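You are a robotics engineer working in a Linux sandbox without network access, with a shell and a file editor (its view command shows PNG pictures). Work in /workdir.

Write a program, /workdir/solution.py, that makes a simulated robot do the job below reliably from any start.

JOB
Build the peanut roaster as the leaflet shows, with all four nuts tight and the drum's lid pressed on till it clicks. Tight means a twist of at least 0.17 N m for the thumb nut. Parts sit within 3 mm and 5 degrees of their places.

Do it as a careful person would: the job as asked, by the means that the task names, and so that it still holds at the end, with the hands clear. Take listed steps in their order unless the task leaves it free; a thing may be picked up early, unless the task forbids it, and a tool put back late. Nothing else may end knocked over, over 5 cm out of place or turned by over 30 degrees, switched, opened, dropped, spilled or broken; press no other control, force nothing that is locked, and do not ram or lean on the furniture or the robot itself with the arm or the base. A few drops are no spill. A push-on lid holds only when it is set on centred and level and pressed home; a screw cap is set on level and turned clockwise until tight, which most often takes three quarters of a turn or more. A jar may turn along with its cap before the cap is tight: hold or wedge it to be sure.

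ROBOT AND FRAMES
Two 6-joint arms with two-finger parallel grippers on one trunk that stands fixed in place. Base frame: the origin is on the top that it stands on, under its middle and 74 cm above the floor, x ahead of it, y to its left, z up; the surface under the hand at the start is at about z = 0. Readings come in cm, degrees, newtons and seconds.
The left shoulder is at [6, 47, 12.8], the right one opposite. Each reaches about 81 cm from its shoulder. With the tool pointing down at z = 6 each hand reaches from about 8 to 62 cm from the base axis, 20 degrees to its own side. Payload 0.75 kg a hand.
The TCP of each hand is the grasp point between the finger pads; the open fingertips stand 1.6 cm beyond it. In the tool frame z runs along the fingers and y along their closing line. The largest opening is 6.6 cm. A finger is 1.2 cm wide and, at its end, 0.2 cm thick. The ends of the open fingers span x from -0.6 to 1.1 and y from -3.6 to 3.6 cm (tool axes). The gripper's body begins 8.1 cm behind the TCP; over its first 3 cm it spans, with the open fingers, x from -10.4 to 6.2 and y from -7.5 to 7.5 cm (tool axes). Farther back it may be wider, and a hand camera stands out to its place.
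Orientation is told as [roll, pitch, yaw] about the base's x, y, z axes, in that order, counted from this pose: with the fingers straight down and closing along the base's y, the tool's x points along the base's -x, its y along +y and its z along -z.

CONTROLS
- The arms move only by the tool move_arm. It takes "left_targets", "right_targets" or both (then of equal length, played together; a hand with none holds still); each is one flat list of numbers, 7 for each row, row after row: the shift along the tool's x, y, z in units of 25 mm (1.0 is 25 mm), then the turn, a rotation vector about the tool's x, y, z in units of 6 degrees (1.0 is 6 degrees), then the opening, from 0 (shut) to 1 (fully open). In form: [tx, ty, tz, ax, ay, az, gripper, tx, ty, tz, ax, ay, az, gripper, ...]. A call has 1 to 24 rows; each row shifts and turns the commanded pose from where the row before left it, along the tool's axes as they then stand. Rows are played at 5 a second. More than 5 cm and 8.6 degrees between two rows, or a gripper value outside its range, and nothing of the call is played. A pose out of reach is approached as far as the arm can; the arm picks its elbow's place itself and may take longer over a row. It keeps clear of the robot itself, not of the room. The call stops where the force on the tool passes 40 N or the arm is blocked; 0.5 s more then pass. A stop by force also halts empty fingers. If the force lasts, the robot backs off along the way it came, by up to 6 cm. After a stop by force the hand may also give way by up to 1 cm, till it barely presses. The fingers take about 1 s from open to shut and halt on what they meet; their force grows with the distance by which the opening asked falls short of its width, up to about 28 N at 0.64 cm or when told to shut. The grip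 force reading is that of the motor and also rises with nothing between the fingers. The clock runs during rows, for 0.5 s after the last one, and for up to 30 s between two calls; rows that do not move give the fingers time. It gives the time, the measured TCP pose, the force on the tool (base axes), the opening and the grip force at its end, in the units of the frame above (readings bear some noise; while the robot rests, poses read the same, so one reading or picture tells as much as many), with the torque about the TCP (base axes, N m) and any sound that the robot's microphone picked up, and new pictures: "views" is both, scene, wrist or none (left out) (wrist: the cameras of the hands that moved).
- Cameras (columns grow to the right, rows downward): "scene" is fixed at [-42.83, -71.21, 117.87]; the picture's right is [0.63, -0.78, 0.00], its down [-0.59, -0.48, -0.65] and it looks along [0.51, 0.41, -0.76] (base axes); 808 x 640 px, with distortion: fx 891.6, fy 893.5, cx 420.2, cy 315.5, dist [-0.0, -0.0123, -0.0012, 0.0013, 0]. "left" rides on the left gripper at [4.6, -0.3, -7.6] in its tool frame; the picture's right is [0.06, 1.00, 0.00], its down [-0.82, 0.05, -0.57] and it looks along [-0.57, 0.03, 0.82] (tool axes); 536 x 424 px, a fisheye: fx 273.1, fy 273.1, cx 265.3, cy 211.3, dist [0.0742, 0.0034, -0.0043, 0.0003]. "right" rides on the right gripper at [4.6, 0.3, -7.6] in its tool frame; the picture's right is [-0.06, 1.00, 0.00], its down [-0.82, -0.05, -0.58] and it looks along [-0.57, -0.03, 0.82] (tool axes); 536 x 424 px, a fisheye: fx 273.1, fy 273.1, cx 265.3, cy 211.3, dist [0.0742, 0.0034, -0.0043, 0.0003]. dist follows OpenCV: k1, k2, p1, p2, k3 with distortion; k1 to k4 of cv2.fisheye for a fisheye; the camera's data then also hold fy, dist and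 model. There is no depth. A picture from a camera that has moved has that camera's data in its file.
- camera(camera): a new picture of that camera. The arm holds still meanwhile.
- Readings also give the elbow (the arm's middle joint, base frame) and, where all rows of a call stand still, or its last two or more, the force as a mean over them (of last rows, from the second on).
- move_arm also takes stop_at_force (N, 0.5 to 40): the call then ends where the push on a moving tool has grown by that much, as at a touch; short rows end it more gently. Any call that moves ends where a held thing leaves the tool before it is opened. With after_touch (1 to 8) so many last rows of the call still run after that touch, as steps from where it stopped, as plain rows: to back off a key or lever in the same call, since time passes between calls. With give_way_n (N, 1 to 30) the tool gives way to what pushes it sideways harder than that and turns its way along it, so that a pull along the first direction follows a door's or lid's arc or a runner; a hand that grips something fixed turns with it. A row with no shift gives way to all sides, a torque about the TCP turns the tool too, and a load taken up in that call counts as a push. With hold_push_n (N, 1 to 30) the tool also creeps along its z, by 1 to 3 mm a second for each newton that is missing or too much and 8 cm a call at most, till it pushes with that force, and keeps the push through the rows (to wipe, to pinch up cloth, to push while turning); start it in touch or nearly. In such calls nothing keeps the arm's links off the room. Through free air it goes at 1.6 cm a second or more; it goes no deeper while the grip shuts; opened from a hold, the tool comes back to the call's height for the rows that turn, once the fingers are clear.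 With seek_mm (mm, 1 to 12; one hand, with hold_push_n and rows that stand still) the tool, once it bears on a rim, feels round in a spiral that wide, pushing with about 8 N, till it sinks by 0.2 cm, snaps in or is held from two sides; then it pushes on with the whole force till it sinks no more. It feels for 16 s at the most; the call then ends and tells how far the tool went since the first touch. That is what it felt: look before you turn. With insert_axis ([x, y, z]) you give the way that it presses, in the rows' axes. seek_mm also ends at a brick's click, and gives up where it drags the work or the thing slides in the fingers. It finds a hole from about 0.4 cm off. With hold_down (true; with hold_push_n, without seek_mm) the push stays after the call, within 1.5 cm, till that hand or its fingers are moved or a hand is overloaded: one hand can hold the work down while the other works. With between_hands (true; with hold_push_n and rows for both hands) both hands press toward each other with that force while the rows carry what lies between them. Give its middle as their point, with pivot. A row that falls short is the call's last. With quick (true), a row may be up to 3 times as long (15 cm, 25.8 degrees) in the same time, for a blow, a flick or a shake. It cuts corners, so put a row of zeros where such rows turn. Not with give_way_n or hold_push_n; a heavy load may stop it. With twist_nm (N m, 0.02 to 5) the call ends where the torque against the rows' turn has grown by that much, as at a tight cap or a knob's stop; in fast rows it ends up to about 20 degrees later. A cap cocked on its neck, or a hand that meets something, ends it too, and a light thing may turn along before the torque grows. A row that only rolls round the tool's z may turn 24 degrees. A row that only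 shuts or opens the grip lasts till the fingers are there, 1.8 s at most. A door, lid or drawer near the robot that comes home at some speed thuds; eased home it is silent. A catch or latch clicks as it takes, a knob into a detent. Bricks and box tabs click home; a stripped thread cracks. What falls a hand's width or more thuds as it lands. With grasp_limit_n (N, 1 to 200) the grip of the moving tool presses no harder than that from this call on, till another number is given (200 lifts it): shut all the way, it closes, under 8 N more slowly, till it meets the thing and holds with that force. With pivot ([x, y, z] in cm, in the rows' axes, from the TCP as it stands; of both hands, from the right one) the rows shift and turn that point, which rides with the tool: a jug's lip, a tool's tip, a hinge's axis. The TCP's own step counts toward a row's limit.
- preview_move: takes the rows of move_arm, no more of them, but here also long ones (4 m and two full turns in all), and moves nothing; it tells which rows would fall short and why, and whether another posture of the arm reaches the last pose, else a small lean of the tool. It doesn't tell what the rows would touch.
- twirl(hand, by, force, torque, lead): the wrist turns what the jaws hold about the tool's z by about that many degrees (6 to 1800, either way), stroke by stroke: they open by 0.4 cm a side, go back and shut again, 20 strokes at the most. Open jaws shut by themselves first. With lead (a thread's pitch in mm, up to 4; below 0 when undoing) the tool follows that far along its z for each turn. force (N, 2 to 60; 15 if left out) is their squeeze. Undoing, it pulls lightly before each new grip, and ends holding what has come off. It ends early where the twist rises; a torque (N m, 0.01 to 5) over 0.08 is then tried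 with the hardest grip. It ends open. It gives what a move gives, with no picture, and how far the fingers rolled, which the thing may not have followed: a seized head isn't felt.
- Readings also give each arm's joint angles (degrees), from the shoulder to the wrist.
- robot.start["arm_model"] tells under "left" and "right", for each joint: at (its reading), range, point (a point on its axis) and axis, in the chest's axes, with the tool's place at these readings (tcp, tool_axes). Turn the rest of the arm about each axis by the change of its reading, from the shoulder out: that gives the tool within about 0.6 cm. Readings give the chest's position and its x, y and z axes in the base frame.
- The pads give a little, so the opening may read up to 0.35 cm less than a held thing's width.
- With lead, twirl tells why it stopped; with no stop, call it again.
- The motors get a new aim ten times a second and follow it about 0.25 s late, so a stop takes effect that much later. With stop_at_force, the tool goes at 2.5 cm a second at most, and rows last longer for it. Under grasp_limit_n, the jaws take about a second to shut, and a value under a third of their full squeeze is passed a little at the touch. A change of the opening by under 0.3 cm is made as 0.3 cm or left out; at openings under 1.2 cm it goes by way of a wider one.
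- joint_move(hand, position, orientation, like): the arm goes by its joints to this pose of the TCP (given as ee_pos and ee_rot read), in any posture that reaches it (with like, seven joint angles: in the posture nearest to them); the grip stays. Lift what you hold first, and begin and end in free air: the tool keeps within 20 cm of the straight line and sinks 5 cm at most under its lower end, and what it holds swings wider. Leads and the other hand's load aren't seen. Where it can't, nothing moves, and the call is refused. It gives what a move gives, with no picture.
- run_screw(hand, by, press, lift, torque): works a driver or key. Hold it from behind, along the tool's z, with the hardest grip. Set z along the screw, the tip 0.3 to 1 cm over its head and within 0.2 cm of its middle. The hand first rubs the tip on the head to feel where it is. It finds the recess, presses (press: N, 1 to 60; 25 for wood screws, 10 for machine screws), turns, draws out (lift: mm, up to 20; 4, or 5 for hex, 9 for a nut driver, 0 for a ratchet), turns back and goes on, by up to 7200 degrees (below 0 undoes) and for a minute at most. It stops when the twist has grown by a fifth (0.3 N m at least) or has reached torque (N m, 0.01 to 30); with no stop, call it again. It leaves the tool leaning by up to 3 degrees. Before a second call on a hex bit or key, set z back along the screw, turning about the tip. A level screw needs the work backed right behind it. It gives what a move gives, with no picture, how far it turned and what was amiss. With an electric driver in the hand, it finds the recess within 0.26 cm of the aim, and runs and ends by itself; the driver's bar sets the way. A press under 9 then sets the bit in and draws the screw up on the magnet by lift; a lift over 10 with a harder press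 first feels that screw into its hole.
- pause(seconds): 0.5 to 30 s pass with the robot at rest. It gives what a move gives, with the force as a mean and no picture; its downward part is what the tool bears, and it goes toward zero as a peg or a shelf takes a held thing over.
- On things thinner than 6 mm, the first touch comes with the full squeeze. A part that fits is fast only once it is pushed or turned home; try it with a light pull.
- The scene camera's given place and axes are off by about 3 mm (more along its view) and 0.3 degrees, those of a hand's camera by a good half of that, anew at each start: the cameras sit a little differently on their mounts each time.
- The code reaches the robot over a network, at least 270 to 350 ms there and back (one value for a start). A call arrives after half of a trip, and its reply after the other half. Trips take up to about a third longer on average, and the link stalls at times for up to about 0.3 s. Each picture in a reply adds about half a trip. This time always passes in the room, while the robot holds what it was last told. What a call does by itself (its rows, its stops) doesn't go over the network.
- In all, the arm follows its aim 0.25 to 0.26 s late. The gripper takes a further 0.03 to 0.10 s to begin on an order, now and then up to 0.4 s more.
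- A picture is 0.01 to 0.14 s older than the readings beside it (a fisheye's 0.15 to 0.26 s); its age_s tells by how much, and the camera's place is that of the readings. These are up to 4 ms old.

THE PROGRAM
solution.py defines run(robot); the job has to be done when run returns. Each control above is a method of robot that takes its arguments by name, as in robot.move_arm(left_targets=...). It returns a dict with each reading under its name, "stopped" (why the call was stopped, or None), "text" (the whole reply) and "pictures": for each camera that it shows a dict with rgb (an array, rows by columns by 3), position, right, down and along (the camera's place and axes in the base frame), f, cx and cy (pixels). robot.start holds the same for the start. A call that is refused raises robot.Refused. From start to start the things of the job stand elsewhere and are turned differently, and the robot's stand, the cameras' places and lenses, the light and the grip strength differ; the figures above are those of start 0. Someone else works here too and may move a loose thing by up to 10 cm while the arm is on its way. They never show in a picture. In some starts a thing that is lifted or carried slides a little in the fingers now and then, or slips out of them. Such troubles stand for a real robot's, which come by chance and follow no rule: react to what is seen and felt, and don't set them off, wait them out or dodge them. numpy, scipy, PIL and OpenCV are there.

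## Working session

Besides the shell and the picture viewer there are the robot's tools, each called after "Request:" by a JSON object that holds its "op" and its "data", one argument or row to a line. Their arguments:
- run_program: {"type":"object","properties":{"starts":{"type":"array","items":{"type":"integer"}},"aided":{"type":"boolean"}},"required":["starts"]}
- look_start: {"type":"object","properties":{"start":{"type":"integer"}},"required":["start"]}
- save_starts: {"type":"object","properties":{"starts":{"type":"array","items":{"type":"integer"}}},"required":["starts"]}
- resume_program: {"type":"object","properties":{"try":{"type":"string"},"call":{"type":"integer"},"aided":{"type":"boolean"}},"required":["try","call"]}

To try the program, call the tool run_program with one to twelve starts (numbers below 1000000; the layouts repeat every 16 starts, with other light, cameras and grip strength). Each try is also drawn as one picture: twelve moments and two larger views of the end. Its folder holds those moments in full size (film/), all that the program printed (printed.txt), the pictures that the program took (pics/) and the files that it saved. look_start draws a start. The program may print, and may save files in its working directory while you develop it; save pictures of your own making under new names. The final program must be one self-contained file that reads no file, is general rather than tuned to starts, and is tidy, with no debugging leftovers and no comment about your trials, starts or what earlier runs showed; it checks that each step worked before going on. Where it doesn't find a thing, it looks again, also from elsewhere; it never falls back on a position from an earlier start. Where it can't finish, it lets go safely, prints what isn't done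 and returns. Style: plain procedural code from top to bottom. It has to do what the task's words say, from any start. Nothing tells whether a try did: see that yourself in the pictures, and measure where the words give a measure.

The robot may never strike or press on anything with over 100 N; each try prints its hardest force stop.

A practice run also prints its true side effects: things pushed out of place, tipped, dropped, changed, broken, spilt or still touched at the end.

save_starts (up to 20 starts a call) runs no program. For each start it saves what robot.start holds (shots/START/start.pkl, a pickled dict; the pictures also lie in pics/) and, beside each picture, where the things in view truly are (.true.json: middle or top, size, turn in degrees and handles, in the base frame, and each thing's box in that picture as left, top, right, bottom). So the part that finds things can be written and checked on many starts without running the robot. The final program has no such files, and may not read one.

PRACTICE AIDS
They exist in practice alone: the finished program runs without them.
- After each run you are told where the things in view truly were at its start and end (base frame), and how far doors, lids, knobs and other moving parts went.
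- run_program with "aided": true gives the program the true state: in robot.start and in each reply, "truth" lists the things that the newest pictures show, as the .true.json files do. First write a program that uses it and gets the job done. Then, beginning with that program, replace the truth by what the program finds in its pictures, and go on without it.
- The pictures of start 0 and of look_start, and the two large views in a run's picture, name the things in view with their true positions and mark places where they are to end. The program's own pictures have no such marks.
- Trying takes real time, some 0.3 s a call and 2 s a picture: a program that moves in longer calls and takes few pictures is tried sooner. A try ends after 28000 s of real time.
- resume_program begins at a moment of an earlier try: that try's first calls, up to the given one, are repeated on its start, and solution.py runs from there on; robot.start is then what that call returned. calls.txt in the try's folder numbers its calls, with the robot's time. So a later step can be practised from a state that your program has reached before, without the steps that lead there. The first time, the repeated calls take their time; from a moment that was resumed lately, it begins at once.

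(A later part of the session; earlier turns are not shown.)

```bash
cd /workdir && cat src/k_build.py
```

```text
# ---------------------------------------------------------------- the nuts

NUT_UP, NUT_DOWN, PITCH = 7.6, 6.98, 0.1
NUT_OPEN, NUT_LIGHT = 3.3, 2.0
TIGHT = 0.3
ROLL = np.array([0, 0, 0, 0, 0, 1.0])


def work_wrist(hand, steps):
    """Send the hand through pairs of a change of its joint aims and an opening; raises Trouble at a stop."""
    arm, rows = ARMS[hand], []
    for change, opening in steps:
        rows += [*np.round(pose_step(inv(tool_at(hand, arm["aim"])) @ tool_at(hand, arm["aim"] + change)) / ROW_UNITS, 7), opening / OPEN]
        arm.update(aim=arm["aim"] + change, opening=opening)
    if call("move_arm", views="none", **{hand + "_targets": [float(number) for number in rows]})["stopped"]:
        lose_aim(hand)
        raise Trouble("the %s hand was stopped at a nut" % hand)


def twist_now(hand):
    """The torque against a clockwise turn, in N m."""
    return ROBOT["reply"][hand + "_ft_torque"][2]


def turning_grasp(nut):
    """The hand and the tool pose that can best turn the nut, with the fingers closing across the bridge."""
    over = pose(nut["pose"][:3, 3] + 2.2 * UP) @ spin(z=heading(base()["pose"][:3, 0]))
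    choices = [(hand, over @ spin(z=yaw) @ pose(turn=DOWN) @ shift(x=-0.2)) for hand in HANDS for yaw in (90, -90)]

    def effort(choice):
        tools = np.array([choice[1] @ spin(z=side * 45) for side in (-1, 1)])
        return strain(choice[0], tools).sum()

    return min(choices, key=effort)


def centre_on(hand, nut, height):
    """Look at the nut between the open fingers, and lean the wrist till the pads face its middle."""
    for _ in range(4):
        nut["pose"] = shift(z=height - nut["pose"][2, 3]) @ nut["pose"]
        if not look_at_part(hand, nut, [0.3, 0.3, 0.02, 1, 1, 1], 0.5):
            raise Trouble("the nut is not between the fingers")
        tool, turn = tool_now(hand), np.zeros(6)
        target = pose(nut["pose"][:3, 3] + 2.0 * UP - 0.25 * tool[:3, 0], tool[:3, :3])
        miss = miss_from(target, tool)[:3]
        state(hand, nut, "c")
        if norm(miss) > 1.2 or angle_between(tool[:3, 2], -UP) > 6:
            raise Trouble("the hand has strayed from the nut")
        miss[2] *= abs(miss[2]) > 0.15
        if norm(miss) < 0.13:
            return
        turn[[1, 3, 4]] = np.linalg.solve(joint_effects(hand, target, np.eye(4))[:3, [1, 3, 4]], -0.8 * miss)
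        work_wrist(hand, [(turn / 2, NUT_OPEN)] * 2)


def light_stroke(hand):
    """Turn the nut a quarter with a light grip; gives the wrist's roll and the twist at the end."""
    work_wrist(hand, [(-22.5 * ROLL, NUT_OPEN)] * 2 + [(0, NUT_LIGHT)] + [(22.5 * ROLL, NUT_LIGHT)] * 4)
    return 45, twist_now(hand)


def firm_stroke(hand):
    """Turn the nut in small steps with the hardest grip, no farther than till it is tight; gives the wrist's roll and the highest twist."""
    work_wrist(hand, [(-20 * ROLL, NUT_OPEN)] * 2 + [(0, 0)])
    if width_now(hand) < 1.8:
        raise Trouble("the fingers missed the nut")
    roll, twists = -40, [0]
    while roll < (30 if twists[-1] < 0.15 else 44) and twists[-1] < TIGHT:
        step = 15 if twists[-1] < 0.1 else 7 if twists[-1] < 0.2 else 4
        work_wrist(hand, [(step * ROLL, 0)])
        roll, twists = roll + step, twists + [twist_now(hand)]
    note("  firm", roll, np.array(twists), width_now(hand), ROBOT["heard"])
    return roll, max(twists)


def screw_down(hand, nut, height):
    """Run the nut down from this height and draw it tight; tells whether two firm strokes in a row have found it so."""
    roll, twist, tight = 0, 0, 0
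    for stroke in range(48):
        firm = height < NUT_DOWN + 0.9 * PITCH or twist > 0.15
        work_wrist(hand, [(0, NUT_OPEN)] * 2 + [(-roll / 3 * ROLL, NUT_OPEN)] * 3)
        if firm or stroke % 3 == 0:
            centre_on(hand, nut, height)
        roll, twist = firm_stroke(hand) if firm else light_stroke(hand)
        height, tight = max(height - PITCH / 4, NUT_DOWN), tight + 1 if firm and twist > 0.25 else 0
        if tight == 2:
            return True
    return False


def state(hand, nut, tag):
    r = ROBOT["reply"]
    note(tag, apply(inv(tool_now(hand)), nut["pose"][:3, 3])[:2], tool_now(hand)[2, 3] - 1.5, "lead", (ARMS[hand]["aim"] - read_joints(hand))[5], "Tz", r[hand + "_ft_torque"][2], "w", width_now(hand), r[hand + "_finger_force"],
         [(t["foot_top_z"][0], t["yaw"]) for t in r.get("truth") or [] if "nut" in t["name"] and norm(t["centre"] - nut["pose"][:3, 3]) < 3], [(t["centre"][:2], t["yaw"]) for t in r.get("truth") or [] if "base" in t["name"]], [l for l in r["text"].split("\n") if "heard" in l])


def measure_nut(nut, views):
    """Find how high the nut sits on its stud."""
    nut.pop("seat", None)
    register(views, [(SHAPES["nut"], nut["pose"])])
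    starts = [base()["pose"] @ shift(*nut["meant"][:2, 3], height) for height in (NUT_DOWN, 7.3, NUT_UP)]
    fit = max((refit(views, nut, (0.08, 0.08, 0.3, 1, 1, 1), start) for start in starts), key=lambda fit: fit["score"])
    note("NUT HEIGHT", fit["pose"][2, 3], fit["score"])
    if fit["score"] < 0.25:
        mark_lost(nut)
        raise Trouble("the nut is not on its stud")
    nut.update(pose=fit["pose"], seat=inv(base()["pose"]) @ fit["pose"], height=np.clip(fit["pose"][2, 3] - 0.1, NUT_DOWN, NUT_UP))


def tighten(nut):
    """Screw a nut that sits on its stud tight, and see that it has gone down."""
    hand, tool = turning_grasp(nut)
    make_way(hand, [joints_to(hand, tool)])
    ARMS[hand]["opening"] = NUT_OPEN
    travel(hand, joints_to(hand, shift(z=4.5) @ tool))
    try:
        if not reach_for(hand, nut, {"frame": inv(nut["pose"]) @ tool}, 3 * UP):
            raise Trouble("the fingers did not get round the nut")
        tight = screw_down(hand, nut, nut.pop("height", NUT_UP))
    finally:
        set_fingers(hand, NUT_OPEN)
        rise(hand, 6)
        measure_nut(nut, both_views())
    if nut["seat"][2, 3] > NUT_DOWN + 0.3:
        measure_nut(nut, close_views(nut))
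    if nut["seat"][2, 3] > NUT_UP - 0.15:
        mark_lost(nut)
        nut.update(doubts=2, height=NUT_UP)
        raise Trouble("the nut has not taken the thread")
    if not tight or nut["seat"][2, 3] > NUT_DOWN + 0.36:
        raise Trouble("the nut is not yet tight")


# ---------------------------------------------------------------- the lid

LID_SEAT = shift(z=5.15)


def has_snapped():
    return "snap" in ROBOT["heard"] or "click" in ROBOT["heard"]


def press_lid(hand, target):
    """Press the lid on, harder and harder, while keeping it over the axle; tells whether it snapped in."""
    drift = np.zeros(2)
    for depth in np.arange(0.5, 4.6, 0.4):
        pressed = move(hand, [joints_to(hand, tool_for(hand, target @ shift(*-drift, -depth)))], 0.4)
        note("  press", depth, offset(hand, target), force_now(hand), ROBOT["heard"], drum_truth())
        if has_snapped() or not pressed or norm(force_now(hand)) > 35:
            break
        drift = np.clip(drift + 0.8 * offset(hand, target)[:2], -1, 1)
    move(hand, [joints_to(hand, tool_for(hand, shift(z=-0.2) @ target))], 0.8)
    if has_snapped():
        roll_upright(hand, 30)
    return has_snapped()


def drum_truth():
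    T = {t["name"]: t for t in ROBOT["reply"].get("truth") or []}
    d, b = T.get("roasting drum"), T.get("roaster base")
    return [d["tilt"], round(float(spin(z=b["yaw"])[:3, 0] @ np.subtract(d["centre"], b["centre"]) - 3.1), 2)] if d and b else []


def the_drum():
    return next(thing for thing in WORLD["things"] if thing["kind"] == "drum")


def drum_upright():
    """The pose of the drum in its bearings, with the neck straight up."""
    along = unit(the_drum()["pose"][:3, 0])
    across = unit(np.cross(UP, along))
    return pose(the_drum()["pose"][:3, 3], np.c_[along, across, np.cross(along, across)])


def drum_roll(point):
    """How far the drum is rolled where its lid is at this point."""
    _, across, up = apply(inv(drum_upright()), point)
    return np.degrees(np.arctan2(-across, up))


def fit_drum(views, shape, lid=None):
    """Find how the drum is rolled in its bearings; gives the roll."""
    drum = the_drum()
    starts = [drum["pose"] @ spin(x=roll) for roll in sorted(range(-42, 43, 6), key=abs)]
    blockers = blockers_near(known_but(drum, lid), drum["pose"][:3, 3], 12)
    drum["pose"] = best_fit(views, shape, starts, (0.2, 0.2, 0.1, 6, 0.5, 0.5), blockers)["pose"]
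    return drum_roll(apply(drum["pose"], 5 * UP))


def right_drum(drum):
    """Roll the bare drum upright in its bearings, by its neck."""
    roll = drum_roll(apply(drum["pose"], 5 * UP))
    for _ in range(4):
        note("DRUM", roll, drum_truth())
        plan = plan_for(drum, targets_for("drum", drum_upright()))
        if abs(roll) < 3 or plan["cost"] == np.inf:
            break
        axle = drum_upright()
        if take(drum, plan):
            hand, start = plan["hand"], drum_roll(apply(drum["pose"], 5 * UP))
            rolls = np.linspace(0, drum_roll(apply(plan["target"], 5 * UP)) - start, 8)
            tools = [shift(z=-0.15) @ axle @ spin(x=each) @ inv(axle) @ tool_now(hand) for each in rolls]
            move(hand, joints_to(hand, np.array(tools)), 1.0)
            let_go(plan)
        check_seated(drum, drum["meant"])
        roll = drum_roll(apply(drum["pose"], 5 * UP))
    if abs(roll) > 10:
        raise Trouble("the drum does not stand upright")


def measure_drum_under(lid):
    """Find how the drum lies with the lid on it, near where the lid is thought to be; gives the views."""
    views, drum = both_views(), the_drum()
    register(views, [(SHAPES["lid"], lid["pose"])])
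    drum["pose"] = drum["pose"] @ shift(x=(inv(drum["pose"]) @ lid["pose"])[0, 3])
    fit_drum(views, joined([(SHAPES["drum"], np.eye(4)), (SHAPES["lid"], LID_SEAT)]), lid)
    drum["seat"] = inv(base()["pose"]) @ drum["pose"]
    return views


def drum_miss(lid):
    """By its lid, how far the drum lies from the middle between its bearings, and how far it is rolled."""
    carried_along()
    return (inv(base()["pose"]) @ lid["pose"])[0, 3], drum_roll(lid["pose"][:3, 3])


def roll_upright(hand, swing):
    """By the lid's knob, roll the drum upright and to the middle, so that its axle lies against one side of the bearings.

    With its lid the drum is top-heavy, and would else roll through the bearings' play.
    """
    lid, drift = ARMS[hand]["held"]["part"], 0
    carried_along()
    measure_drum_under(lid)
    axle, ARMS[hand]["held"]["grip"] = drum_upright(), inv(tool_now(hand)) @ the_drum()["pose"] @ LID_SEAT
    along, rolled = drum_miss(lid)
    note("  before", along, rolled, drum_truth())
    tool = shift(x=-along) @ spin(x=-rolled) @ inv(axle) @ tool_now(hand)
    side = min((-1, 1), key=lambda way: strain(hand, axle @ spin(x=-way * swing) @ tool))

    def roll_through(rolls):
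        move(hand, joints_to(hand, np.array([axle @ shift(-drift, 0, -0.15) @ spin(x=side * each) @ tool for each in rolls])), 1.0)

    roll_through(np.r_[np.linspace(0, -swing, 6), np.linspace(-swing, -10, 5)])
    for roll in (-7, -4, *range(-2, 10)):
        along, rolled = drum_miss(lid)
        note("  roll", side, along, side * rolled, drum_truth(), force_now(hand))
        if side * rolled > 1.2:
            break
        drift = np.clip(drift + 0.7 * along, -0.5, 0.5)
        roll_through([roll])


def measure_lid(lid):
    """Find how the drum lies, and see that the lid is on its neck."""
    lid.pop("seat", None)
    views = measure_drum_under(lid)
    on_neck = the_drum()["pose"] @ LID_SEAT
    fit = refit(views, lid, LOOSELY, on_neck)
    miss = pose_step(inv(on_neck) @ fit["pose"])
    note("LID", fit["score"], miss, *drum_miss(fit), *drum_miss({"pose": on_neck}), drum_truth())
    if fit["score"] < 0.3 or norm(miss[:3]) > 0.4:
        mark_lost(lid)
        raise Trouble("the lid is not on the drum")
    lid.update(pose=on_neck, seat=inv(base()["pose"]) @ on_neck)


def settle_drum(lid):
    """See that the drum stays upright and in the middle with its lid on, and else set it so."""
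    for number in range(6):
        call("pause", seconds=3)
        measure_lid(lid)
        along, rolled = drum_miss(lid)
        if abs(along) < 0.18 + 0.02 * number and abs(rolled) < 3.5 + 0.2 * number:
            return
        plan = plan_for(lid, [nearest_target("lid", drum_upright() @ LID_SEAT, lid["pose"])], False)
        if number < 5 and plan["cost"] < np.inf and take(lid, plan):
            roll_upright(plan["hand"], 30 + 3 * number)
            let_go(plan)
    print("The drum does not stay upright in the middle of its bearings.")


# ---------------------------------------------------------------- the job


def beside_slots(kind):
    """How a panel lies from its seat where one of its ends, or both, stand beside the posts."""
    ends = ((1, 0), (0, 1), (1, 1), (-1, 0), (0, -1), (-1, -1))
    return [shift(y=0.57 * (one + two)) @ spin(z=np.degrees(0.57 * (one - two) / HALF_SPANS[kind])) for one, two in ends]


def sits_right(part, seat, views):
    """Whether the views show the part in its seat; if so it counts as mounted from now on."""
    kind = part["kind"]
    register(views, [(SHAPES[kind], part["pose"])])
    part["pose"] = target = nearest_target(kind, seat_now(kind, seat, views), part["pose"])
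    if kind == "drum":
        target = target @ spin(x=-drum_roll(apply(target, 5 * UP))) @ spin(x=fit_drum(views, SHAPES["drum"]))
    fit = refit(views, part, LOOSELY)
    others = [refit(views, part, LOOSELY, target @ wrong) for wrong in beside_slots(kind)] if kind in PANELS else []
    fit = max([fit] + others, key=lambda each: each["score"] + 0.05 * (each is fit))
    in_view = shift(z=4.5 * (kind in PANELS))
    part["pose"], miss = fit["pose"], pose_step(inv(target @ in_view) @ fit["pose"] @ in_view)
    note("RESULT", kind, fit["score"], round(fit["length"]), miss)
    farthest, most_turned = {"drum": (0.5, 5), "nut": (0.5, 10)}.get(kind, (0.25, 5))
    if fit["score"] < (0.35 if kind in PANELS else 0.3) or norm(miss[:3]) > farthest or norm(miss[3:]) > most_turned:
        return False
    on_base = inv(base()["pose"]) @ fit["pose"]
    part.update(seat=on_base, meant=seat if kind == "drum" else nearest_target(kind, seat, on_base))
    return True


def check_seated(part, seat):
    """Look at a part that has been let go, in doubt from other sides too, and raise Trouble unless it sits in its seat."""
    part.pop("seat", None)
    if not sits_right(part, seat, both_views()) and not sits_right(part, seat, close_views(part)):
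        mark_lost(part)
        raise Trouble("the %s does not sit right" % part["kind"])


def is_home(hand, seat, watched):
    """Whether the cameras show the held part in its seat."""
    miss = offset(hand, observe(hand, seat, watched))
    return norm(miss[:2]) < 0.4 and miss[2] < min(0.45, ENTRY[ARMS[hand]["held"]["part"]["kind"]])


def insert(part, plan, seat):
    """Set a held part into its seat and let go."""
    hand, kind = plan["hand"], part["kind"]
    aimed, watched = approach(hand, plan, seat)
    ROBOT["heard"], home = "", False
    try:
        target = feel_in(hand, seat, aimed, watched)
        if target is not None and kind == "lid":
            home = press_lid(hand, target)
        elif target is not None:
            home = push_home(hand, target) and (kind in PANELS or is_home(hand, seat, watched))
    finally:
        if not home and ARMS[hand]["held"]:
            rise(hand, max(ENTRY[kind] + 3 - offset(hand, aimed)[2], 2))
        elif not home:
            rise(hand, LIFT + 1)
    if not home:
        raise Trouble("the %s did not go in" % kind)
    let_go(plan)
    if kind != "lid":
        part["pose"] = target
        check_seated(part, seat)


def lies_in_seat(part, seat):
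    """Whether a loose part near its seat is to be taken as sitting in it; the lid has to have been heard to snap in."""
    kind = part["kind"]
    frame = the_drum()["pose"] @ LID_SEAT if kind == "lid" else base()["pose"] @ seat
    miss = pose_step(inv(nearest_target(kind, frame, part["pose"])) @ part["pose"])
    screwed = kind == "nut" and -0.9 < miss[2] < -0.2
    miss[2] *= not screwed
    part["doubts"] = part.get("doubts", 0) + 1
    return norm(miss[:3]) < 0.4 and norm(miss[3:]) < 10 and (has_snapped() if kind == "lid" else screwed or part["doubts"] % 3 > 0)


def next_in_turn(kind, seat):
    """The loose parts to choose from: one that lies at the seat, else those on the roaster, else all of the kind."""
    find_lost(kind)
    places = [(part, apply(inv(base()["pose"]), middle_of(part))) for part in loose_parts(kind)]
    at_seat = [part for part, place in places if norm(place - apply(seat, SHAPES[kind]["middle"])) < 2.5]
    on_roaster = [part for part, place in places if np.all(np.abs(place[:2]) < [10.5, 7.5])]
    return at_seat or on_roaster or loose_parts(kind)


def next_leg(kind, seat):
    """Take a part of this kind one leg of its way to the seat; gives the part once it sits there."""
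    targets = targets_for(kind, base()["pose"] @ seat)
    part = next((arm["held"]["part"] for arm in ARMS.values() if arm["held"]), None)
    if part is None:
        parts = next_in_turn(kind, seat)
        if lies_in_seat(parts[0], seat):
            parts[0]["meant"], views = seat, close_views(parts[0])
            if kind == "nut":
                measure_nut(parts[0], views)
            elif kind != "lid":
                check_seated(parts[0], seat)
            return parts[0]
        part, plan = easiest(parts, targets)
        if part is None:
            note("DRAG", kind)
            return drag(parts[0])
        note("PICK", kind, plan["hand"], part["pose"][:3, 3], plan["cost"], "final" if plan.get("final") else "handover" if "meeting" in plan else "stopover", "w", plan["grasp"]["width"])
        pick(part, plan)
    held = ARMS[holder_of(part)]["held"]
    plan = plan_for(part, targets) if part["kind"] == kind and held["failures"] < 7 else {"cost": np.inf}
    if plan["cost"] == np.inf:
        set_aside(holder_of(part))
    elif "meeting" in plan:
        hand_over(part, plan)
    elif plan["final"]:
        insert(part, plan, seat)
        return part
    else:
        put_down(part, plan)
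    return None


def mount(kind, seat):
    """Bring a part of this kind to the seat and make it fast, trying again after each mishap."""
    part, finish = None, {"nut": tighten, "drum": right_drum, "lid": settle_drum}.get(kind, lambda part: None)
    unseen = 0
    for _ in range(30):
        try:
            part = part if part and "seat" in part else next_leg(kind, seat)
            if part:
                return finish(part)
        except (Trouble, ValueError) as trouble:
            note("TROUBLE", trouble)
            dump()
            for arm in ARMS.values():
                if arm["held"]:
                    arm["held"]["failures"] += 0.4 if "has slid" in str(trouble) else 1
            unseen += "to be seen" in str(trouble)
            if unseen > 1:
                raise
    raise Trouble("no %s could be fitted" % kind)


def plan_clearing(part):
    """A way to set a small part down in the open where the growing roaster would hinder the hand that takes it, else None."""
    kinds, seats = zip(*seats_in_order())
    turn = kinds.index(part["kind"])
    picks, cost, known = picks_of(part, part["pose"]), pick_cost(part, part["pose"]), WORLD["things"]
    WORLD["things"] = known + [{"kind": kind, "pose": base()["pose"] @ seat} for kind, seat in zip(kinds[:turn], seats)]
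    plan = {"cost": np.inf}
    if pick_cost(part, part["pose"]) > cost + 1.5:
        plan = plan_stopover(part, picks, targets_for(part["kind"], base()["pose"] @ seats[turn]))
    WORLD["things"] = known
    return plan if plan["cost"] < np.inf else None


def clear_round_base():
    """Move the small parts that lie too near the base, while it is still bare."""
    for part in known_but():
        for _ in range(2 if part["kind"] in ("nut", "bearing", "lid") else 0):
            try:
                find_lost(part["kind"])
                plan = plan_clearing(part) if not part.get("lost") and norm(middle_of(part) - base()["pose"][:3, 3]) < 24 else None
                if plan:
                    note("CLEAR", part["kind"], plan["hand"], part["pose"][:3, 3], plan["cost"], plan["target"][:3, 3])
                    pick(part, plan)
                    put_down(part, plan)
                break
            except Trouble:
                note("TROUBLE", "while clearing:", __import__("sys").exc_info()[1])
                clear_hands()


def lower_and_leave(hand):
    """Lower the held part straight down till it meets something, and let go."""
    part, tool = ARMS[hand]["held"]["part"], tool_now(hand)
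    height = apply(part["pose"], SHAPES[part["kind"]]["corners"])[:, 2].min()
    move(hand, line(hand, tool, shift(z=-height) @ tool), 0.5, stop_at_force=10)
    give_up(hand)


def clear_hands():
    """Put down what is still held and take both arms out of the way."""
    for hand in HANDS:
        for attempt in range(5):
            try:
                if ARMS[hand]["held"] and attempt < 3:
                    set_aside(hand)
                elif ARMS[hand]["held"]:
                    lower_and_leave(hand)
                travel(hand, PARK * SIGNS[hand])
                break
            except Trouble as trouble:
                print("While clearing the %s hand: %s." % (hand, trouble))
```

```bash
cd /workdir && cat src/i_act.py
```

```text
# ---------------------------------------------------------------- the survey

SURVEY = np.array([[10, -15, 105, -20, 115, -15], [15, -15, 110, -25, 90, -60], [5, 25, 65, -20, 100, -85],
                   [25, -15, 110, -35, 65, -145], [35, 0, 95, 15, 105, 20], [50, 15, 75, -15, 60, -125],
                   [60, 15, 75, -10, 105, -30], [75, 10, 75, 0, 95, 75], [25, 30, 60, 35, 110, 70],
                   [25, 5, 100, 45, 60, 140], [55, -10, 95, 30, 65, 120]], float)
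SURVEY_ORDER = {"left": (10, 9, 8, 7, 6, 5, 4, 0, 1, 2, 3, 0), "right": (0, 1, 2, 3, 0, 4, 5, 6, 7, 8, 9, 10)}


def find_base():
    """Look over the table with both hands, from other places too if the base does not show; gives the views and the base's pose."""
    for aside in (0, 6, 12):
        views = []
        drive({hand: [PARK * SIGNS[hand]] for hand in HANDS})
        for numbers in zip(*(SURVEY_ORDER[hand] for hand in HANDS)):
            drive({hand: [(SURVEY[number] + [0, 0, 0, aside, 0, aside]) * SIGNS[hand]] for hand, number in zip(HANDS, numbers)})
            views += both_views()
        drive({hand: [PARK * SIGNS[hand]] for hand in HANDS})
        scene = look(None)
        frame = calibrate(views, scene)
        if frame is not None:
            return views + [scene], frame
    raise Trouble("the base is not to be seen")


def survey():
    """Calibrate the arms and find everything on the table."""
    views, frame = find_base()
    things = WORLD["things"]
    things.append({"kind": "base", "pose": frame, "seat": np.eye(4)})
    WORLD["edge"] = find_table_edge(views)
    WORLD["wall"] = WORLD["edge"] + 2.5
    things.append(find_leaflet(views, things))
    things += [find_board("rack", -1, views, things), find_board("cradle", 1, views, things)]
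    things += find_racked_panels(things[2], views, things)
    for kind, count in COUNTS.items():
        tried = {}
        for _ in range(count - len(loose_parts(kind))):
            found = find_part(kind, views, known_but(), False, tried) or find_part(kind, views, known_but(), True, tried)
            things.append(found or {"kind": kind, "pose": np.eye(4), "lost": "anywhere"})


# ---------------------------------------------------------------- carrying


def base():
    return WORLD["things"][0]


def carried_along():
    """Bring the poses of held parts up to date."""
    for hand, arm in ARMS.items():
        if arm["held"]:
            arm["held"]["part"]["pose"] = tool_now(hand) @ arm["held"]["grip"]


def mark_lost(part):
    """Note that the part has to be looked for near its last pose."""
    part.pop("seat", None)
    part["lost"] = "near"


def check_grip(hand):
    """Raise Trouble where the part has left the fingers."""
    held = ARMS[hand]["held"]
    carried_along()
    if held and (width_now(hand) < held["shut"] - max(0.12, 0.3 * held["shut"]) or "left the tool" in str(ROBOT["reply"]["stopped"])):
        ARMS[hand]["held"] = None
        mark_lost(held["part"])
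        raise Trouble("the %s slipped out" % held["part"]["kind"])


def make_way(hand, goals):
    """Send the other arm off where it stands near this one at any of these joint readings."""
    other = other_hand(hand)
    bodies = arm_bodies(other, read_joints(other))
    if min(clearance(arm_bodies(hand, q), bodies, 4) for q in goals) < 4:
        travel(other, PARK * SIGNS[other])


def back_off(hand, corners):
    """Go back a little along a way on which the arm has met something, and keep farther off from now on."""
    WORLD["bumps"] += 1
    WORLD["wall"] -= 1.0 * (hand == "left" and "upper arm" in ROBOT["reply"]["stopped"])
    steps = [corners[0]] + short_rows(hand, corners[0], corners[1:], 2.0)
    reached = np.abs(np.array(steps) - read_joints(hand)).max(axis=1).argmin()
    move(hand, steps[max(reached - 4, 0):max(reached, 1)][::-1], 2.0, learnt=False)


def travel(hand, goal):
    """Take the arm by a free way to the joint readings goal."""
    if ARMS[hand]["astray"]:
        regain_aim(hand)
    try:
        corners = route(hand, goal)
    except Trouble:
        other = other_hand(hand)
        if ARMS[other]["held"] or np.abs(read_joints(other) - PARK * SIGNS[other]).max() < 5:
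            raise
        move(other, route(other, PARK * SIGNS[other]), learnt=False)
        corners = route(hand, goal)
    ARMS[hand]["lag"], start = np.zeros(6), read_joints(hand)
    arrived = move(hand, corners)
    check_grip(hand)
    if not arrived:
        reason = ROBOT["reply"]["stopped"]
        if reason:
            back_off(hand, [start] + corners)
        raise Trouble("the %s arm did not arrive: %s" % (hand, reason or "out of reach"))
    learn_lag(hand, 0.6)


def rise(hand, height):
    """Lift the hand, straight up as far as it can; with a panel in stages, as it may jam, and then it is left where it is."""
    start, held = read_joints(hand), ARMS[hand]["held"]
    corners = [lifted(hand, start, share * height) for share in (0.25, 0.5, 0.75, 1)]
    for stage in np.split(np.array(corners), 4 if held and held["part"]["kind"] in PANELS else 1):
        move(hand, stage, 2.0, learnt=False)
        check_grip(hand)
        if held and force_now(hand)[2] < -17:
            move(hand, [start], 1.0, learnt=False)
            give_up(hand)
            raise Trouble("the %s is caught" % held["part"]["kind"])


def withdraw(hand, way):
    """Take the open fingers off a part in this direction, and lift them."""
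    if way[2] < 0.99:
        move(hand, line(hand, tool_now(hand), shift(*3 * way) @ tool_now(hand)), 1.5, learnt=False)
    rise(hand, LIFT + 1)


def look_at_part(hand, part, doubt, reach):
    """Measure a part from the hand's camera; tells whether it is still about where it was."""
    kind, view, known = part["kind"], look(hand), known_but(part)
    shape, colour = SHAPES[kind], evidence(view, COLOURS[kind], known)
    blockers = blockers_near(known, part["pose"][:3, 3], shape["radius"] + 4)
    starts = [part["pose"], slide_jointly([view], [colour], shape, part["pose"], reach, [0], blockers)[1]]
    fit = best_fit([view], shape, starts, doubt, blockers, prior=part["pose"])
    merit = fit["score"] + max(0.3 * colour_fit([view], [colour], shape, fit["pose"]), 0.13)
    note("look", kind, "merit", merit, fit["score"], "moved", pose_step(inv(part["pose"]) @ fit["pose"]))
    if merit > 0.5:
        part["pose"] = fit["pose"]
    return merit > 0.5


def grasp_miss(hand, part, grasp):
    return pose_step(inv(part["pose"] @ grasp["frame"]) @ tool_now(hand))


def reach_for(hand, part, grasp, back):
    """Bring the open fingers round the part, coming from this shift away; tells whether the part is still there."""
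    for attempt in range(4):
        tool = part["pose"] @ grasp["frame"]
        start = shift(*(back * (1 if attempt == 0 else 0.6))) @ tool
        move(hand, [joints_to(hand, shift(*back * 0.5) @ start)] * (attempt == 0) + [joints_to(hand, start)], 1.2)
        if attempt == 0:
            learn_lag(hand, 0.6)
        arrived = move(hand, line(hand, start, tool), 1.0)
        if not look_at_part(hand, part, [0.25, 0.25, 0.1, 1.5, 1.5, 3], 0.4):
            return False
        miss = grasp_miss(hand, part, grasp)
        note("reach", part["kind"], miss, force_now(hand))
        landed = norm(force_now(hand)) > (15 if miss[2] < -0.6 else 22)
        if landed or not arrived or np.all(np.abs(miss[:3]) < [0.22, 0.3, 0.22]):
            break
        learn_lag(hand, 0.6)
    return norm(miss[:3]) < 0.7


def press_down(hand, tool, depth, force):
    """Lower the hand from this pose, by so much at the most, till it bears with this force; gives the pose asked last."""
    free = force_now(hand)[2]
    for _ in range(round(depth / 0.15)):
        tool = shift(z=-0.15) @ tool
        move(hand, [joints_to(hand, tool)], 0.5)
        note("  press", tool_now(hand)[2, 3] - tool[2, 3], force_now(hand)[2] - free)
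        if force_now(hand)[2] > free + force:
            break
    return tool


def close_on(hand, part, grasp):
    """Shut the fingers on the part and check that they have it."""
    set_fingers(hand, 0)
    note("shut", part["kind"], width_now(hand), ROBOT["reply"][hand + "_finger_force"])
    if not -0.45 < width_now(hand) - grasp["width"] < 0.4 or width_now(hand) < 0.04:
        set_fingers(hand, grasp["width"] + 1.5)
        return False
    grip = inv(tool_now(hand)) @ part["pose"]
    miss = pose_step(grip @ grasp["frame"])
    grip = step_pose(miss * [1, 0, 1, 0, 1, 0]) @ inv(grasp["frame"])
    ARMS[hand]["held"] = dict(grasp, part=part, grip=grip, shut=width_now(hand), failures=0, origin=part["pose"])
    return True


def go_above(hand, tool):
    """Take the open hand to where its camera looks down on this pose of the tool."""
    low, obstacles = joints_to(hand, tool), surroundings()
    ARMS[hand]["opening"] = OPEN
    heights = [lifted(hand, low, height) for height in (4.5, 7, 10, 13)]
    above = max(heights, key=lambda q: min(clearance(arm_bodies(hand, q), obstacles, 1), body_room(hand, tool_at(hand, q)) - 0.5))
    make_way(hand, [low, above])
    travel(hand, above)


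def take(part, plan):
    """Shut the hand on a part by the planned grasp; tells whether it was there."""
    hand, grasp = plan["hand"], plan["grasp"]
    go_above(hand, shift(*2 * plan["way in"]) @ part["pose"] @ grasp["frame"])
    if not look_at_part(hand, part, [0.5, 0.5, 0.12, 3, 3, 5], 0.8):
        return False
    ARMS[hand]["opening"] = plan["opening"]
    if reach_for(hand, part, grasp, 3 * plan["way in"]):
        if grasp["shallow"] and part["kind"] in PANELS:
            press_down(hand, part["pose"] @ grasp["frame"], 0.6, 5)
        if close_on(hand, part, grasp):
            return True
    withdraw(hand, plan["way in"])
    return False


def pick(part, plan):
    """Take a loose part and lift it."""
    part.setdefault("misses", []).append(part["pose"] @ plan["grasp"]["frame"])
    if not take(part, plan):
        mark_lost(part)
        raise Trouble("the %s was not where it had been seen" % part["kind"])
    part.update(misses=[], doubts=0)
    rise(plan["hand"], LIFT + 1)


def let_go(plan):
    carried_along()
    ARMS[plan["hand"]]["held"] = None
    set_fingers(plan["hand"], plan["release"])
    withdraw(plan["hand"], plan["way out"])


def give_up(hand):
    """Let go of the held part where it is."""
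    held = ARMS[hand]["held"]
    mark_lost(held["part"])
    let_go({"hand": hand, "release": held["width"] + 1.0, "way out": UP})


def check_slide(hand, grip):
    """Raise Trouble where the part has left this grip by so much that its way has to be planned anew."""
    held = ARMS[hand]["held"]
    change = pose_step(held["grip"] @ inv(grip))
    if norm(change[:3]) > 0.9 or norm(change[3:]) > 9:
        raise Trouble("the %s has slid in the fingers" % held["part"]["kind"])


def put_down(part, plan):
    """Set a held part down for a while."""
    hand, grip = plan["hand"], ARMS[plan["hand"]]["held"]["grip"]
    above = joints_to(hand, shift(z=LIFT) @ tool_for(hand, plan["target"]))
    make_way(hand, [above, joints_to(hand, tool_for(hand, plan["target"]))])
    travel(hand, above)
    measure_held(hand, [look(hand), look(None)])
    check_slide(hand, grip)
    tool = tool_for(hand, plan["target"])
    move(hand, line(hand, shift(z=LIFT) @ tool, shift(z=-0.25) @ tool), 1.0)
    check_grip(hand)
    let_go(plan)
    part["pose"] = plan["target"]
    if plan["target"][2, 2] < 0.999:
        mark_lost(part)


def set_aside(hand):
    """Put down a part that cannot go on as it is held."""
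    held = ARMS[hand]["held"]
    part = held["part"]
    turns = [pose(turn=DOWN) @ spin(y=lean) @ held["grip"] for lean in (0, -30, 30, -55, 55)]
    stops = [stop for place in free_spots(part, 5) for turn in turns for stop in stops_at(part, place, turn)]
    back = [held["origin"]] * int(held["origin"][2, 3] < 9 and part["kind"] not in PANELS)
    low = [stop for stop in stops if apply(stop, SHAPES[part["kind"]]["middle"])[2] < 4]
    for choices in filter(None, [low + back, stops] + [[shift(z=height) @ stop for stop in stops] for height in (0.5, 1, 2)]):
        plan = plan_direct(part, picks_of(part, None), choices, False)
        if plan["cost"] < np.inf:
            put_down(part, plan)
            mark_lost(part)
            return
    raise Trouble("there is no place to put the %s down" % part["kind"])


def drag(part):
    """Draw a part that cannot be taken into the open, with the shut fingers pressed on it."""
    plan = plan_drag(part)
    if plan is None:
        part.setdefault("misses", []).append(part["pose"])
        mark_lost(part)
        raise Trouble("the %s lies where it cannot be taken" % part["kind"])
    hand, tool, aside = plan
    go_above(hand, shift(z=2) @ tool)
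    tool = inv(part["pose"]) @ tool
    there = look_at_part(hand, part, [0.5, 0.5, 0.12, 3, 3, 5], 0.8)
    mark_lost(part)
    if there:
        over, near = (shift(z=height) @ part["pose"] @ tool for height in (3, 0.45))
        set_fingers(hand, 0)
        move(hand, [joints_to(hand, over)], 1.2)
        move(hand, line(hand, over, near), 0.8)
        pressed = press_down(hand, near, 1.35, 6)
        move(hand, line(hand, pressed, shift(*aside) @ pressed), 0.5)
        rise(hand, LIFT + 1)
        part["pose"] = shift(*aside) @ part["pose"]


def hand_over(part, plan):
    """Pass a held part to the other hand."""
    giver, taker, grasp = plan["hand"], other_hand(plan["hand"]), plan["taken"]
    goal = joints_to(giver, tool_for(giver, plan["meeting"]))
    make_way(giver, [goal])
    travel(giver, goal)
    grip = ARMS[giver]["held"]["grip"]
    measure_held(giver, [look(giver), look(None)])
    check_slide(giver, grip)
    ARMS[taker]["opening"] = OPEN
    travel(taker, joints_to(taker, part["pose"] @ grasp["frame"] @ shift(z=-6)))
    check_grip(giver)
    given, back = ARMS[giver]["held"], -3 * (part["pose"] @ grasp["frame"])[:3, 2]
    taken = look_at_part(taker, part, [0.5, 0.5, 0.5, 3, 3, 3], 0.8)
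    if not taken:
        measure_held(giver, [look(giver), look(taker)])
    else:
        ARMS[taker]["opening"] = min(grasp["width"] + 2, OPEN)
        taken = reach_for(taker, part, grasp, back) and close_on(taker, part, grasp)
    leaver = giver if taken else taker
    if taken:
        ARMS[giver]["held"] = None
        set_fingers(giver, given["width"] + 1.5)
    move(leaver, line(leaver, tool_now(leaver), tool_now(leaver) @ shift(z=-5)), 1.5, learnt=False)
    check_grip(other_hand(leaver))
    if not taken:
        raise Trouble("the %s hand could not take the %s" % (taker, part["kind"]))


# ---------------------------------------------------------------- looking for lost parts


def watch_poses(hand, centre, elevations, distances):
    """Tool poses from which the hand's camera looks at the centre."""
    cameras = []
    for azimuth in range(0, 360, 20):
        for elevation in elevations:
            for distance in distances:
                facing = shift(*centre) @ spin(z=azimuth) @ spin(y=-elevation) @ shift(x=distance) @ spin(y=-90) @ spin(z=90)
                cameras += [facing @ spin(z=roll) @ spin(x=-14) for roll in range(0, 360, 45)]
    return np.array(cameras) @ inv(ARMS[hand]["mount"])


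def visit(hand, q):
    """Take a free hand to these joint readings; tells whether it got there."""
    try:
        make_way(hand, [q])
        travel(hand, q)
    except Trouble:
        return False
    return True


def views_round(centre, elevations, distances):
    """Look at a place from three sides."""
    views, obstacles, hand = [], surroundings(), min(HANDS, key=lambda hand: norm(SHOULDERS[hand] - centre))
    ARMS[hand]["opening"] = OPEN
    tools = watch_poses(hand, centre, elevations, distances)
    joints, sights = joints_to(hand, tools), unit(centre - (tools @ ARMS[hand]["mount"])[:, :3, 3])
    costs = strain(hand, tools) + sights[:, 2]
    for _ in range(3):
        _, at = cheapest(costs + np.abs(joints - read_joints(hand)).max(axis=1) / 150,
                         lambda number: 0 if clearance(arm_bodies(hand, joints[number]), obstacles, 4) >= 4 else np.inf)
        if at:
            views += [look(hand)] if visit(hand, joints[at]) else []
            costs = costs + 3 * np.exp(-(norm(sights - sights[at], axis=1) / 0.6) ** 2)
    return views


def both_views():
    return [look(hand) for hand in HANDS]


def close_views(part):
    return views_round(middle_of(part), (30, 45, 60), (22, 27)) or both_views()


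def views_all_over():
    """Go through the poses of the survey again, as far as they are free."""
    views = []
    for hand in HANDS:
        ARMS[hand]["opening"] = OPEN
        views += [look(hand) for q in SURVEY * SIGNS[hand] if clearance(arm_bodies(hand, q), surroundings(), 2) >= 2 and visit(hand, q)]
        visit(hand, PARK * SIGNS[hand])
    return views


def best_find(kind, views, known, likely=None):
    """The likeliest part of this kind that the views and the scene camera show besides the known things, or None."""
    views = views + [look(None)]
    found = [] if likely is None else [judge(kind, likely, views, [evidence(view, COLOURS[kind], known) for view in views], known)]
    found = [fit for fit in found if fit["merit"] > FOUND and is_apart(fit, known)]
    for thorough in (False, True):
        if not thorough or not any(is_sure(fit, kind) for fit in found):
            found += filter(None, [find_part(kind, views, known, thorough, {})])
    return max(found, key=lambda fit: fit["merit"], default=None)


def look_near(part, known):
    """Look round the place where a part is thought to be; gives what is found, or None."""
    kind, views, found = part["kind"], [], None
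    centre = middle_of(part) * [1, 1, 0] + 2 * UP
    for elevations, distances in (((50, 65, 80), (25, 30)), ((40, 55, 70), (22, 27, 34))):
        views += views_round(centre, elevations, distances)
        found = best_find(kind, views, known, part["pose"]) or found
        if found and is_sure(found, kind) and norm(middle_of(found) - centre) < 12:
            break
        centre = middle_of(found) if found else centre + [0.5, 0.5, 1]
    return found


def seek(part):
    """Look for a lost part near its last place; all over the table too, where it does not show clearly or has often been missed."""
    kind = part["kind"]
    found = look_near(part, known_but()) if part["lost"] == "near" else None
    if not found or not is_sure(found, kind) or len(part.get("misses", [])) % 4 == 3:
        known = known_but() + [found] * bool(found)
        other = best_find(kind, views_all_over(), known)
        other = other and (look_near(other, known) or other)
        if other and (not found or is_sure(other, kind) or other["merit"] > found["merit"] + 0.04):
            found = other
    note("FOUND", kind, *((found["merit"], found["pose"][:3, 3], "tilt", angle_between(found["pose"][:3, 2], UP), truth_miss(found)) if found else ("nothing",)))
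    part.update({"pose": found["pose"], "lost": None} if found else {"lost": "anywhere"})


def find_lost(kind):
    """Look for the lost parts of a kind; all over the table only when no other is at hand."""
    for where in ("near", "anywhere"):
        for part in WORLD["things"]:
            if part["kind"] == kind and part.get("lost") == where and (where == "near" or not loose_parts(kind)):
                seek(part)
    if not loose_parts(kind):
        raise Trouble("no %s is to be seen" % kind)


# ---------------------------------------------------------------- measuring at the roaster

ON_TABLE = (1, 1, 0.003, 0.01, 0.01, 3)
LOOSELY = (0.3, 0.3, 0.3, 3, 3, 3)
HOVER = 1.0
HOSTS = {"bar": "pan", "bearing": "bridge", "drum": "bearing", "lid": "drum"}


def mounted():
    return [thing for thing in WORLD["things"] if "seat" in thing and not holder_of(thing)]


def post_watcher(holder, part, frame, ways):
    """Put the free hand where its camera sees the part at this pose and stays clear of the holder at the joint readings ways."""
    hand, shape = other_hand(holder), SHAPES[part["kind"]]
    points = apply(frame, shape["skin"][::max(1, len(shape["skin"]) // 60)])
    points = np.vstack([points, points - ENTRY[part["kind"]] * 0.3 * UP - UP * HOVER])
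    centre, tool = points.mean(axis=0), true_tool(ARMS[holder]["errors"], holder, ways[0])
    ARMS[hand]["opening"] = OPEN
    tools = np.vstack([watch_poses(hand, centre, (25, 40, 55), (19, 24, 30)), [tool_now(hand)]])
    joints, eyes = joints_to(hand, tools), (tools @ ARMS[hand]["mount"])[:, :3, 3]
    sight = unit(centre - eyes)
    costs = 0.3 * strain(hand, tools) + norm(centre - eyes, axis=1) / 10
    costs -= np.minimum(np.abs(sight @ tool[:3, int(part["kind"] != "nut")]), 0.7)
    costs += np.minimum(np.abs(joints - joints[-1]).max(axis=1) / 60, 0.5) + np.abs(joints - joints[-1]).max(axis=1) / 300
    near, arm = surroundings(), [each for q in ways + [read_joints(holder)] for each in arm_bodies(holder, q)]
    hiding = finger_frames(tool, ARMS[holder]["held"]["width"]) + [(PALM, tool)] + blockers_near(mounted(), centre, 10)

    def hindrance(number):
        view = {"camera": tools[number] @ ARMS[hand]["mount"], "robot": finger_frames(tools[number], OPEN), **ARMS[hand]["optics"]}
        shown = np.mean(in_picture(view, pixels_of(view, points), 25) & unhidden(view, points, hiding))
        bodies = arm_bodies(hand, joints[number])
        return 4 * (1 - shown) if shown > 0.1 and clearance(bodies, near, 2.5) >= 2.5 and clearance(bodies, arm, 3) >= 3 else np.inf

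    for _ in range(3):
        _, at = cheapest(costs, hindrance, slack=0.9)
        if not at:
            break
        try:
            if at[0] < len(tools) - 1:
                travel(hand, joints[at])
            return True
        except Trouble:
            costs[np.abs(joints - joints[at]).max(axis=1) < 25] = np.inf
    return False


def roaster_shape():
    """The base and all that is fixed on it."""
    return joined([(SHAPES[thing["kind"]], thing["seat"]) for thing in mounted() if thing["kind"] not in ("drum", "lid")])


def place_roaster(frame):
    for thing in mounted():
        thing["pose"] = frame @ thing["seat"]


def look_for_roaster(views, blockers):
    """Search a wider space for the roaster, with the scene camera too; gives its likeliest pose."""
    whole, before, views = roaster_shape(), base()["pose"], [look(None)] + views
    found = [slide_jointly(views[:1], [None], whole, before @ spin(z=yaw), 11, [0], blockers) for yaw in range(-45, 46, 3)]
    starts = [slide_jointly(views, [None] * len(views), whole, frame, 1.2, [0], blockers)[1] for frame in best_poses(found, 4)]
    return best_fit(views, whole, starts, ON_TABLE, blockers)["pose"]


def register(views, blockers):
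    """Find the roaster in the views, and set their cameras right by it; tells whether it has been moved."""
    whole, before = roaster_shape(), base()["pose"]
    blockers = blockers + [(SHAPES[thing["kind"]], thing["pose"]) for thing in mounted() if thing["kind"] in ("drum", "lid")]
    starts = [before, slide_jointly(views, [None] * len(views), whole, before, 1.2, [0], blockers)[1]]
    fit = best_fit(views, whole, starts[int(norm(starts[0] - starts[1]) < 0.2):], ON_TABLE, blockers, spreads=(4, 3, 2, 1.5))
    note("base", fit["score"], pose_step(inv(before) @ fit["pose"])[[0, 1, 5]])
    if fit["score"] < 0.45:
        wide = fit_shape(views, whole, look_for_roaster(views, blockers), ON_TABLE, blockers, (4, 3, 2, 1.5))
        note("WIDE", wide["score"], pose_step(inv(before) @ wide["pose"])[[0, 1, 5]])
        fit = wide if wide["score"] > fit["score"] + 0.04 else fit
    place_roaster(fit["pose"])
    for view in views:
        own = fit_shape([view], whole, fit["pose"], [0.15, 0.15, 0.15, 0.25, 0.25, 0.25], blockers, (3, 2, 1.5, 1, 1, 1))
        note("  cam", view["hand"], own["score"], round(own["length"]), pose_step(inv(fit["pose"]) @ own["pose"]))
        view["camera"] = fit["pose"] @ inv(own["pose"]) @ view["camera"]
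    change = pose_step(inv(before) @ fit["pose"])
    return norm(change[:2]) > 2 or abs(change[5]) > 8


def measure_held(hand, views, doubtful=True):
    """Find how the part lies in the fingers; if doubtful, it may also have swung far or be upside down."""
    held, tool = ARMS[hand]["held"], tool_now(hand)
    part, expected, tip = held["part"], tool @ held["grip"], tool @ shift(0.35, 0, 1)
    shape, blockers = SHAPES[part["kind"]], blockers_near(known_but(part), expected[:3, 3], 12)
    maps = [evidence(view, COLOURS[part["kind"]], known_but(part)) for view in views]
    edge_on = part["kind"] in PANELS and all(view["hand"] != other_hand(hand) for view in views)

    def fit_from(starts, prior, looseness=1.0):
        return best_fit(views, shape, starts, looseness * np.array([0.6, 0.2, 0.6, 1, 10, 1]), blockers, axes=tool[:3, :3], prior=prior)

    def swung(angles, reach):
        frames = [tip @ spin(y=angle) @ inv(tip) @ expected for angle in angles]
        slid = [slide_jointly(views, maps, shape, frame, reach, np.linspace(-reach, reach, 5), blockers) for frame in frames]
        return [shift(*tool[:3, 1] * (tool[:3, 1] @ (expected - frame)[:3, 3])) @ frame for frame in best_poses(slid, 2)]

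    steady = fit_from([expected], expected, 0.1 if edge_on else 1.0)
    slid = fit_from(swung((0, -5, 5, -10, 10, -18, 18, -30, 30), 0.65), expected)
    fit = slid if slid["score"] > steady["score"] + (0.1 if edge_on else 0.03) else steady
    others = [fit_from([start], start) for start in swung(range(-96, 97, 6), 1.3)] if doubtful and fit["score"] < 0.42 else []
    if doubtful and part["kind"] in FLIPS and not (part["kind"] == "lid" and held["final"]):
        others.append(fit_from([fit["pose"] @ FLIPS[part["kind"]]], fit["pose"] @ FLIPS[part["kind"]]))
    note("held", part["kind"], fit["score"], round(fit["length"]), "grip change", pose_step(inv(tip) @ fit["pose"] @ inv(expected) @ tip), np.array([o["score"] for o in others]))
    fit = max([dict(fit, score=fit["score"] + 0.07)] + others, key=lambda fit: fit["score"])
    held["grip"], part["pose"] = inv(tool) @ fit["pose"], fit["pose"]


def refit(views, thing, doubt=(0.2, 0.2, 0.2, 2, 2, 2), start=None):
    """Measure a thing on the roaster anew."""
    blockers = blockers_near(known_but(thing), thing["pose"][:3, 3], 12)
    return fit_shape(views, SHAPES[thing["kind"]], thing["pose"] if start is None else start, doubt, blockers, (2, 2, 1.5, 1, 1, 1))


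def seat_now(kind, seat, views):
    """Where a part of this kind is to go, by the thing that takes it."""
    wanted = base()["pose"] @ seat
    hosts = [thing for thing in mounted() if thing["kind"] == HOSTS.get(kind, "base")]
    hosts = hosts if kind == "drum" else sorted(hosts, key=lambda thing: norm(thing["pose"][:3, 3] - wanted[:3, 3]))[:1]
    frames = [refit(views, host)["pose"] @ inv(host.get("meant", np.eye(4))) @ seat for host in hosts]
    if kind == "drum":
        ends = [apply(frame, apply(inv(seat) @ host["meant"], [0, 0, 1.33])) for frame, host in zip(frames, hosts)]
        return pose(np.mean(ends, axis=0), wanted[:3, :3]) @ spin(z=wrap(heading(ends[0] - ends[1]) - heading(wanted[:3, 0]), 180))
    return frames[0] if kind == "lid" else pose(frames[0][:3, 3]) @ spin(z=heading(frames[0][:3, 0]))


def nearest_target(kind, seat, frame):
    """The pose in the seat that takes the least turn from this one."""
    if kind in ROUND:
        swing = np.cross(frame[:3, 2], seat[:3, 2])
        return pose(seat[:3, 3], spin(*np.degrees(np.arcsin(norm(swing))) * unit(swing))[:3, :3] @ frame[:3, :3])
    return max(targets_for(kind, seat), key=lambda target: np.trace(target[:3, :3].T @ frame[:3, :3]))


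def miss_from(target, frame):
    """How a pose lies from the target: along it, across it and above it, and turned about these directions."""
    level = pose(target[:3, 3]) @ spin(z=heading(target[:3, 0]))
    return pose_step(inv(level) @ frame @ inv(target) @ level)


def observe(hand, seat, watched, doubtful=False):
    """Look at the held part and its seat; gives the pose that the part is to have."""
    part = ARMS[hand]["held"]["part"]
    carried_along()
    views = [look(each) for each in (hand, other_hand(hand))[:1 + watched]]
    if register(views, [(SHAPES[part["kind"]], part["pose"])]):
        raise Trouble("the roaster has been moved")
    measure_held(hand, views, doubtful)
    target = nearest_target(part["kind"], seat_now(part["kind"], seat, views), part["pose"])
    note("  off", miss_from(target, part["pose"]))
    return target
```

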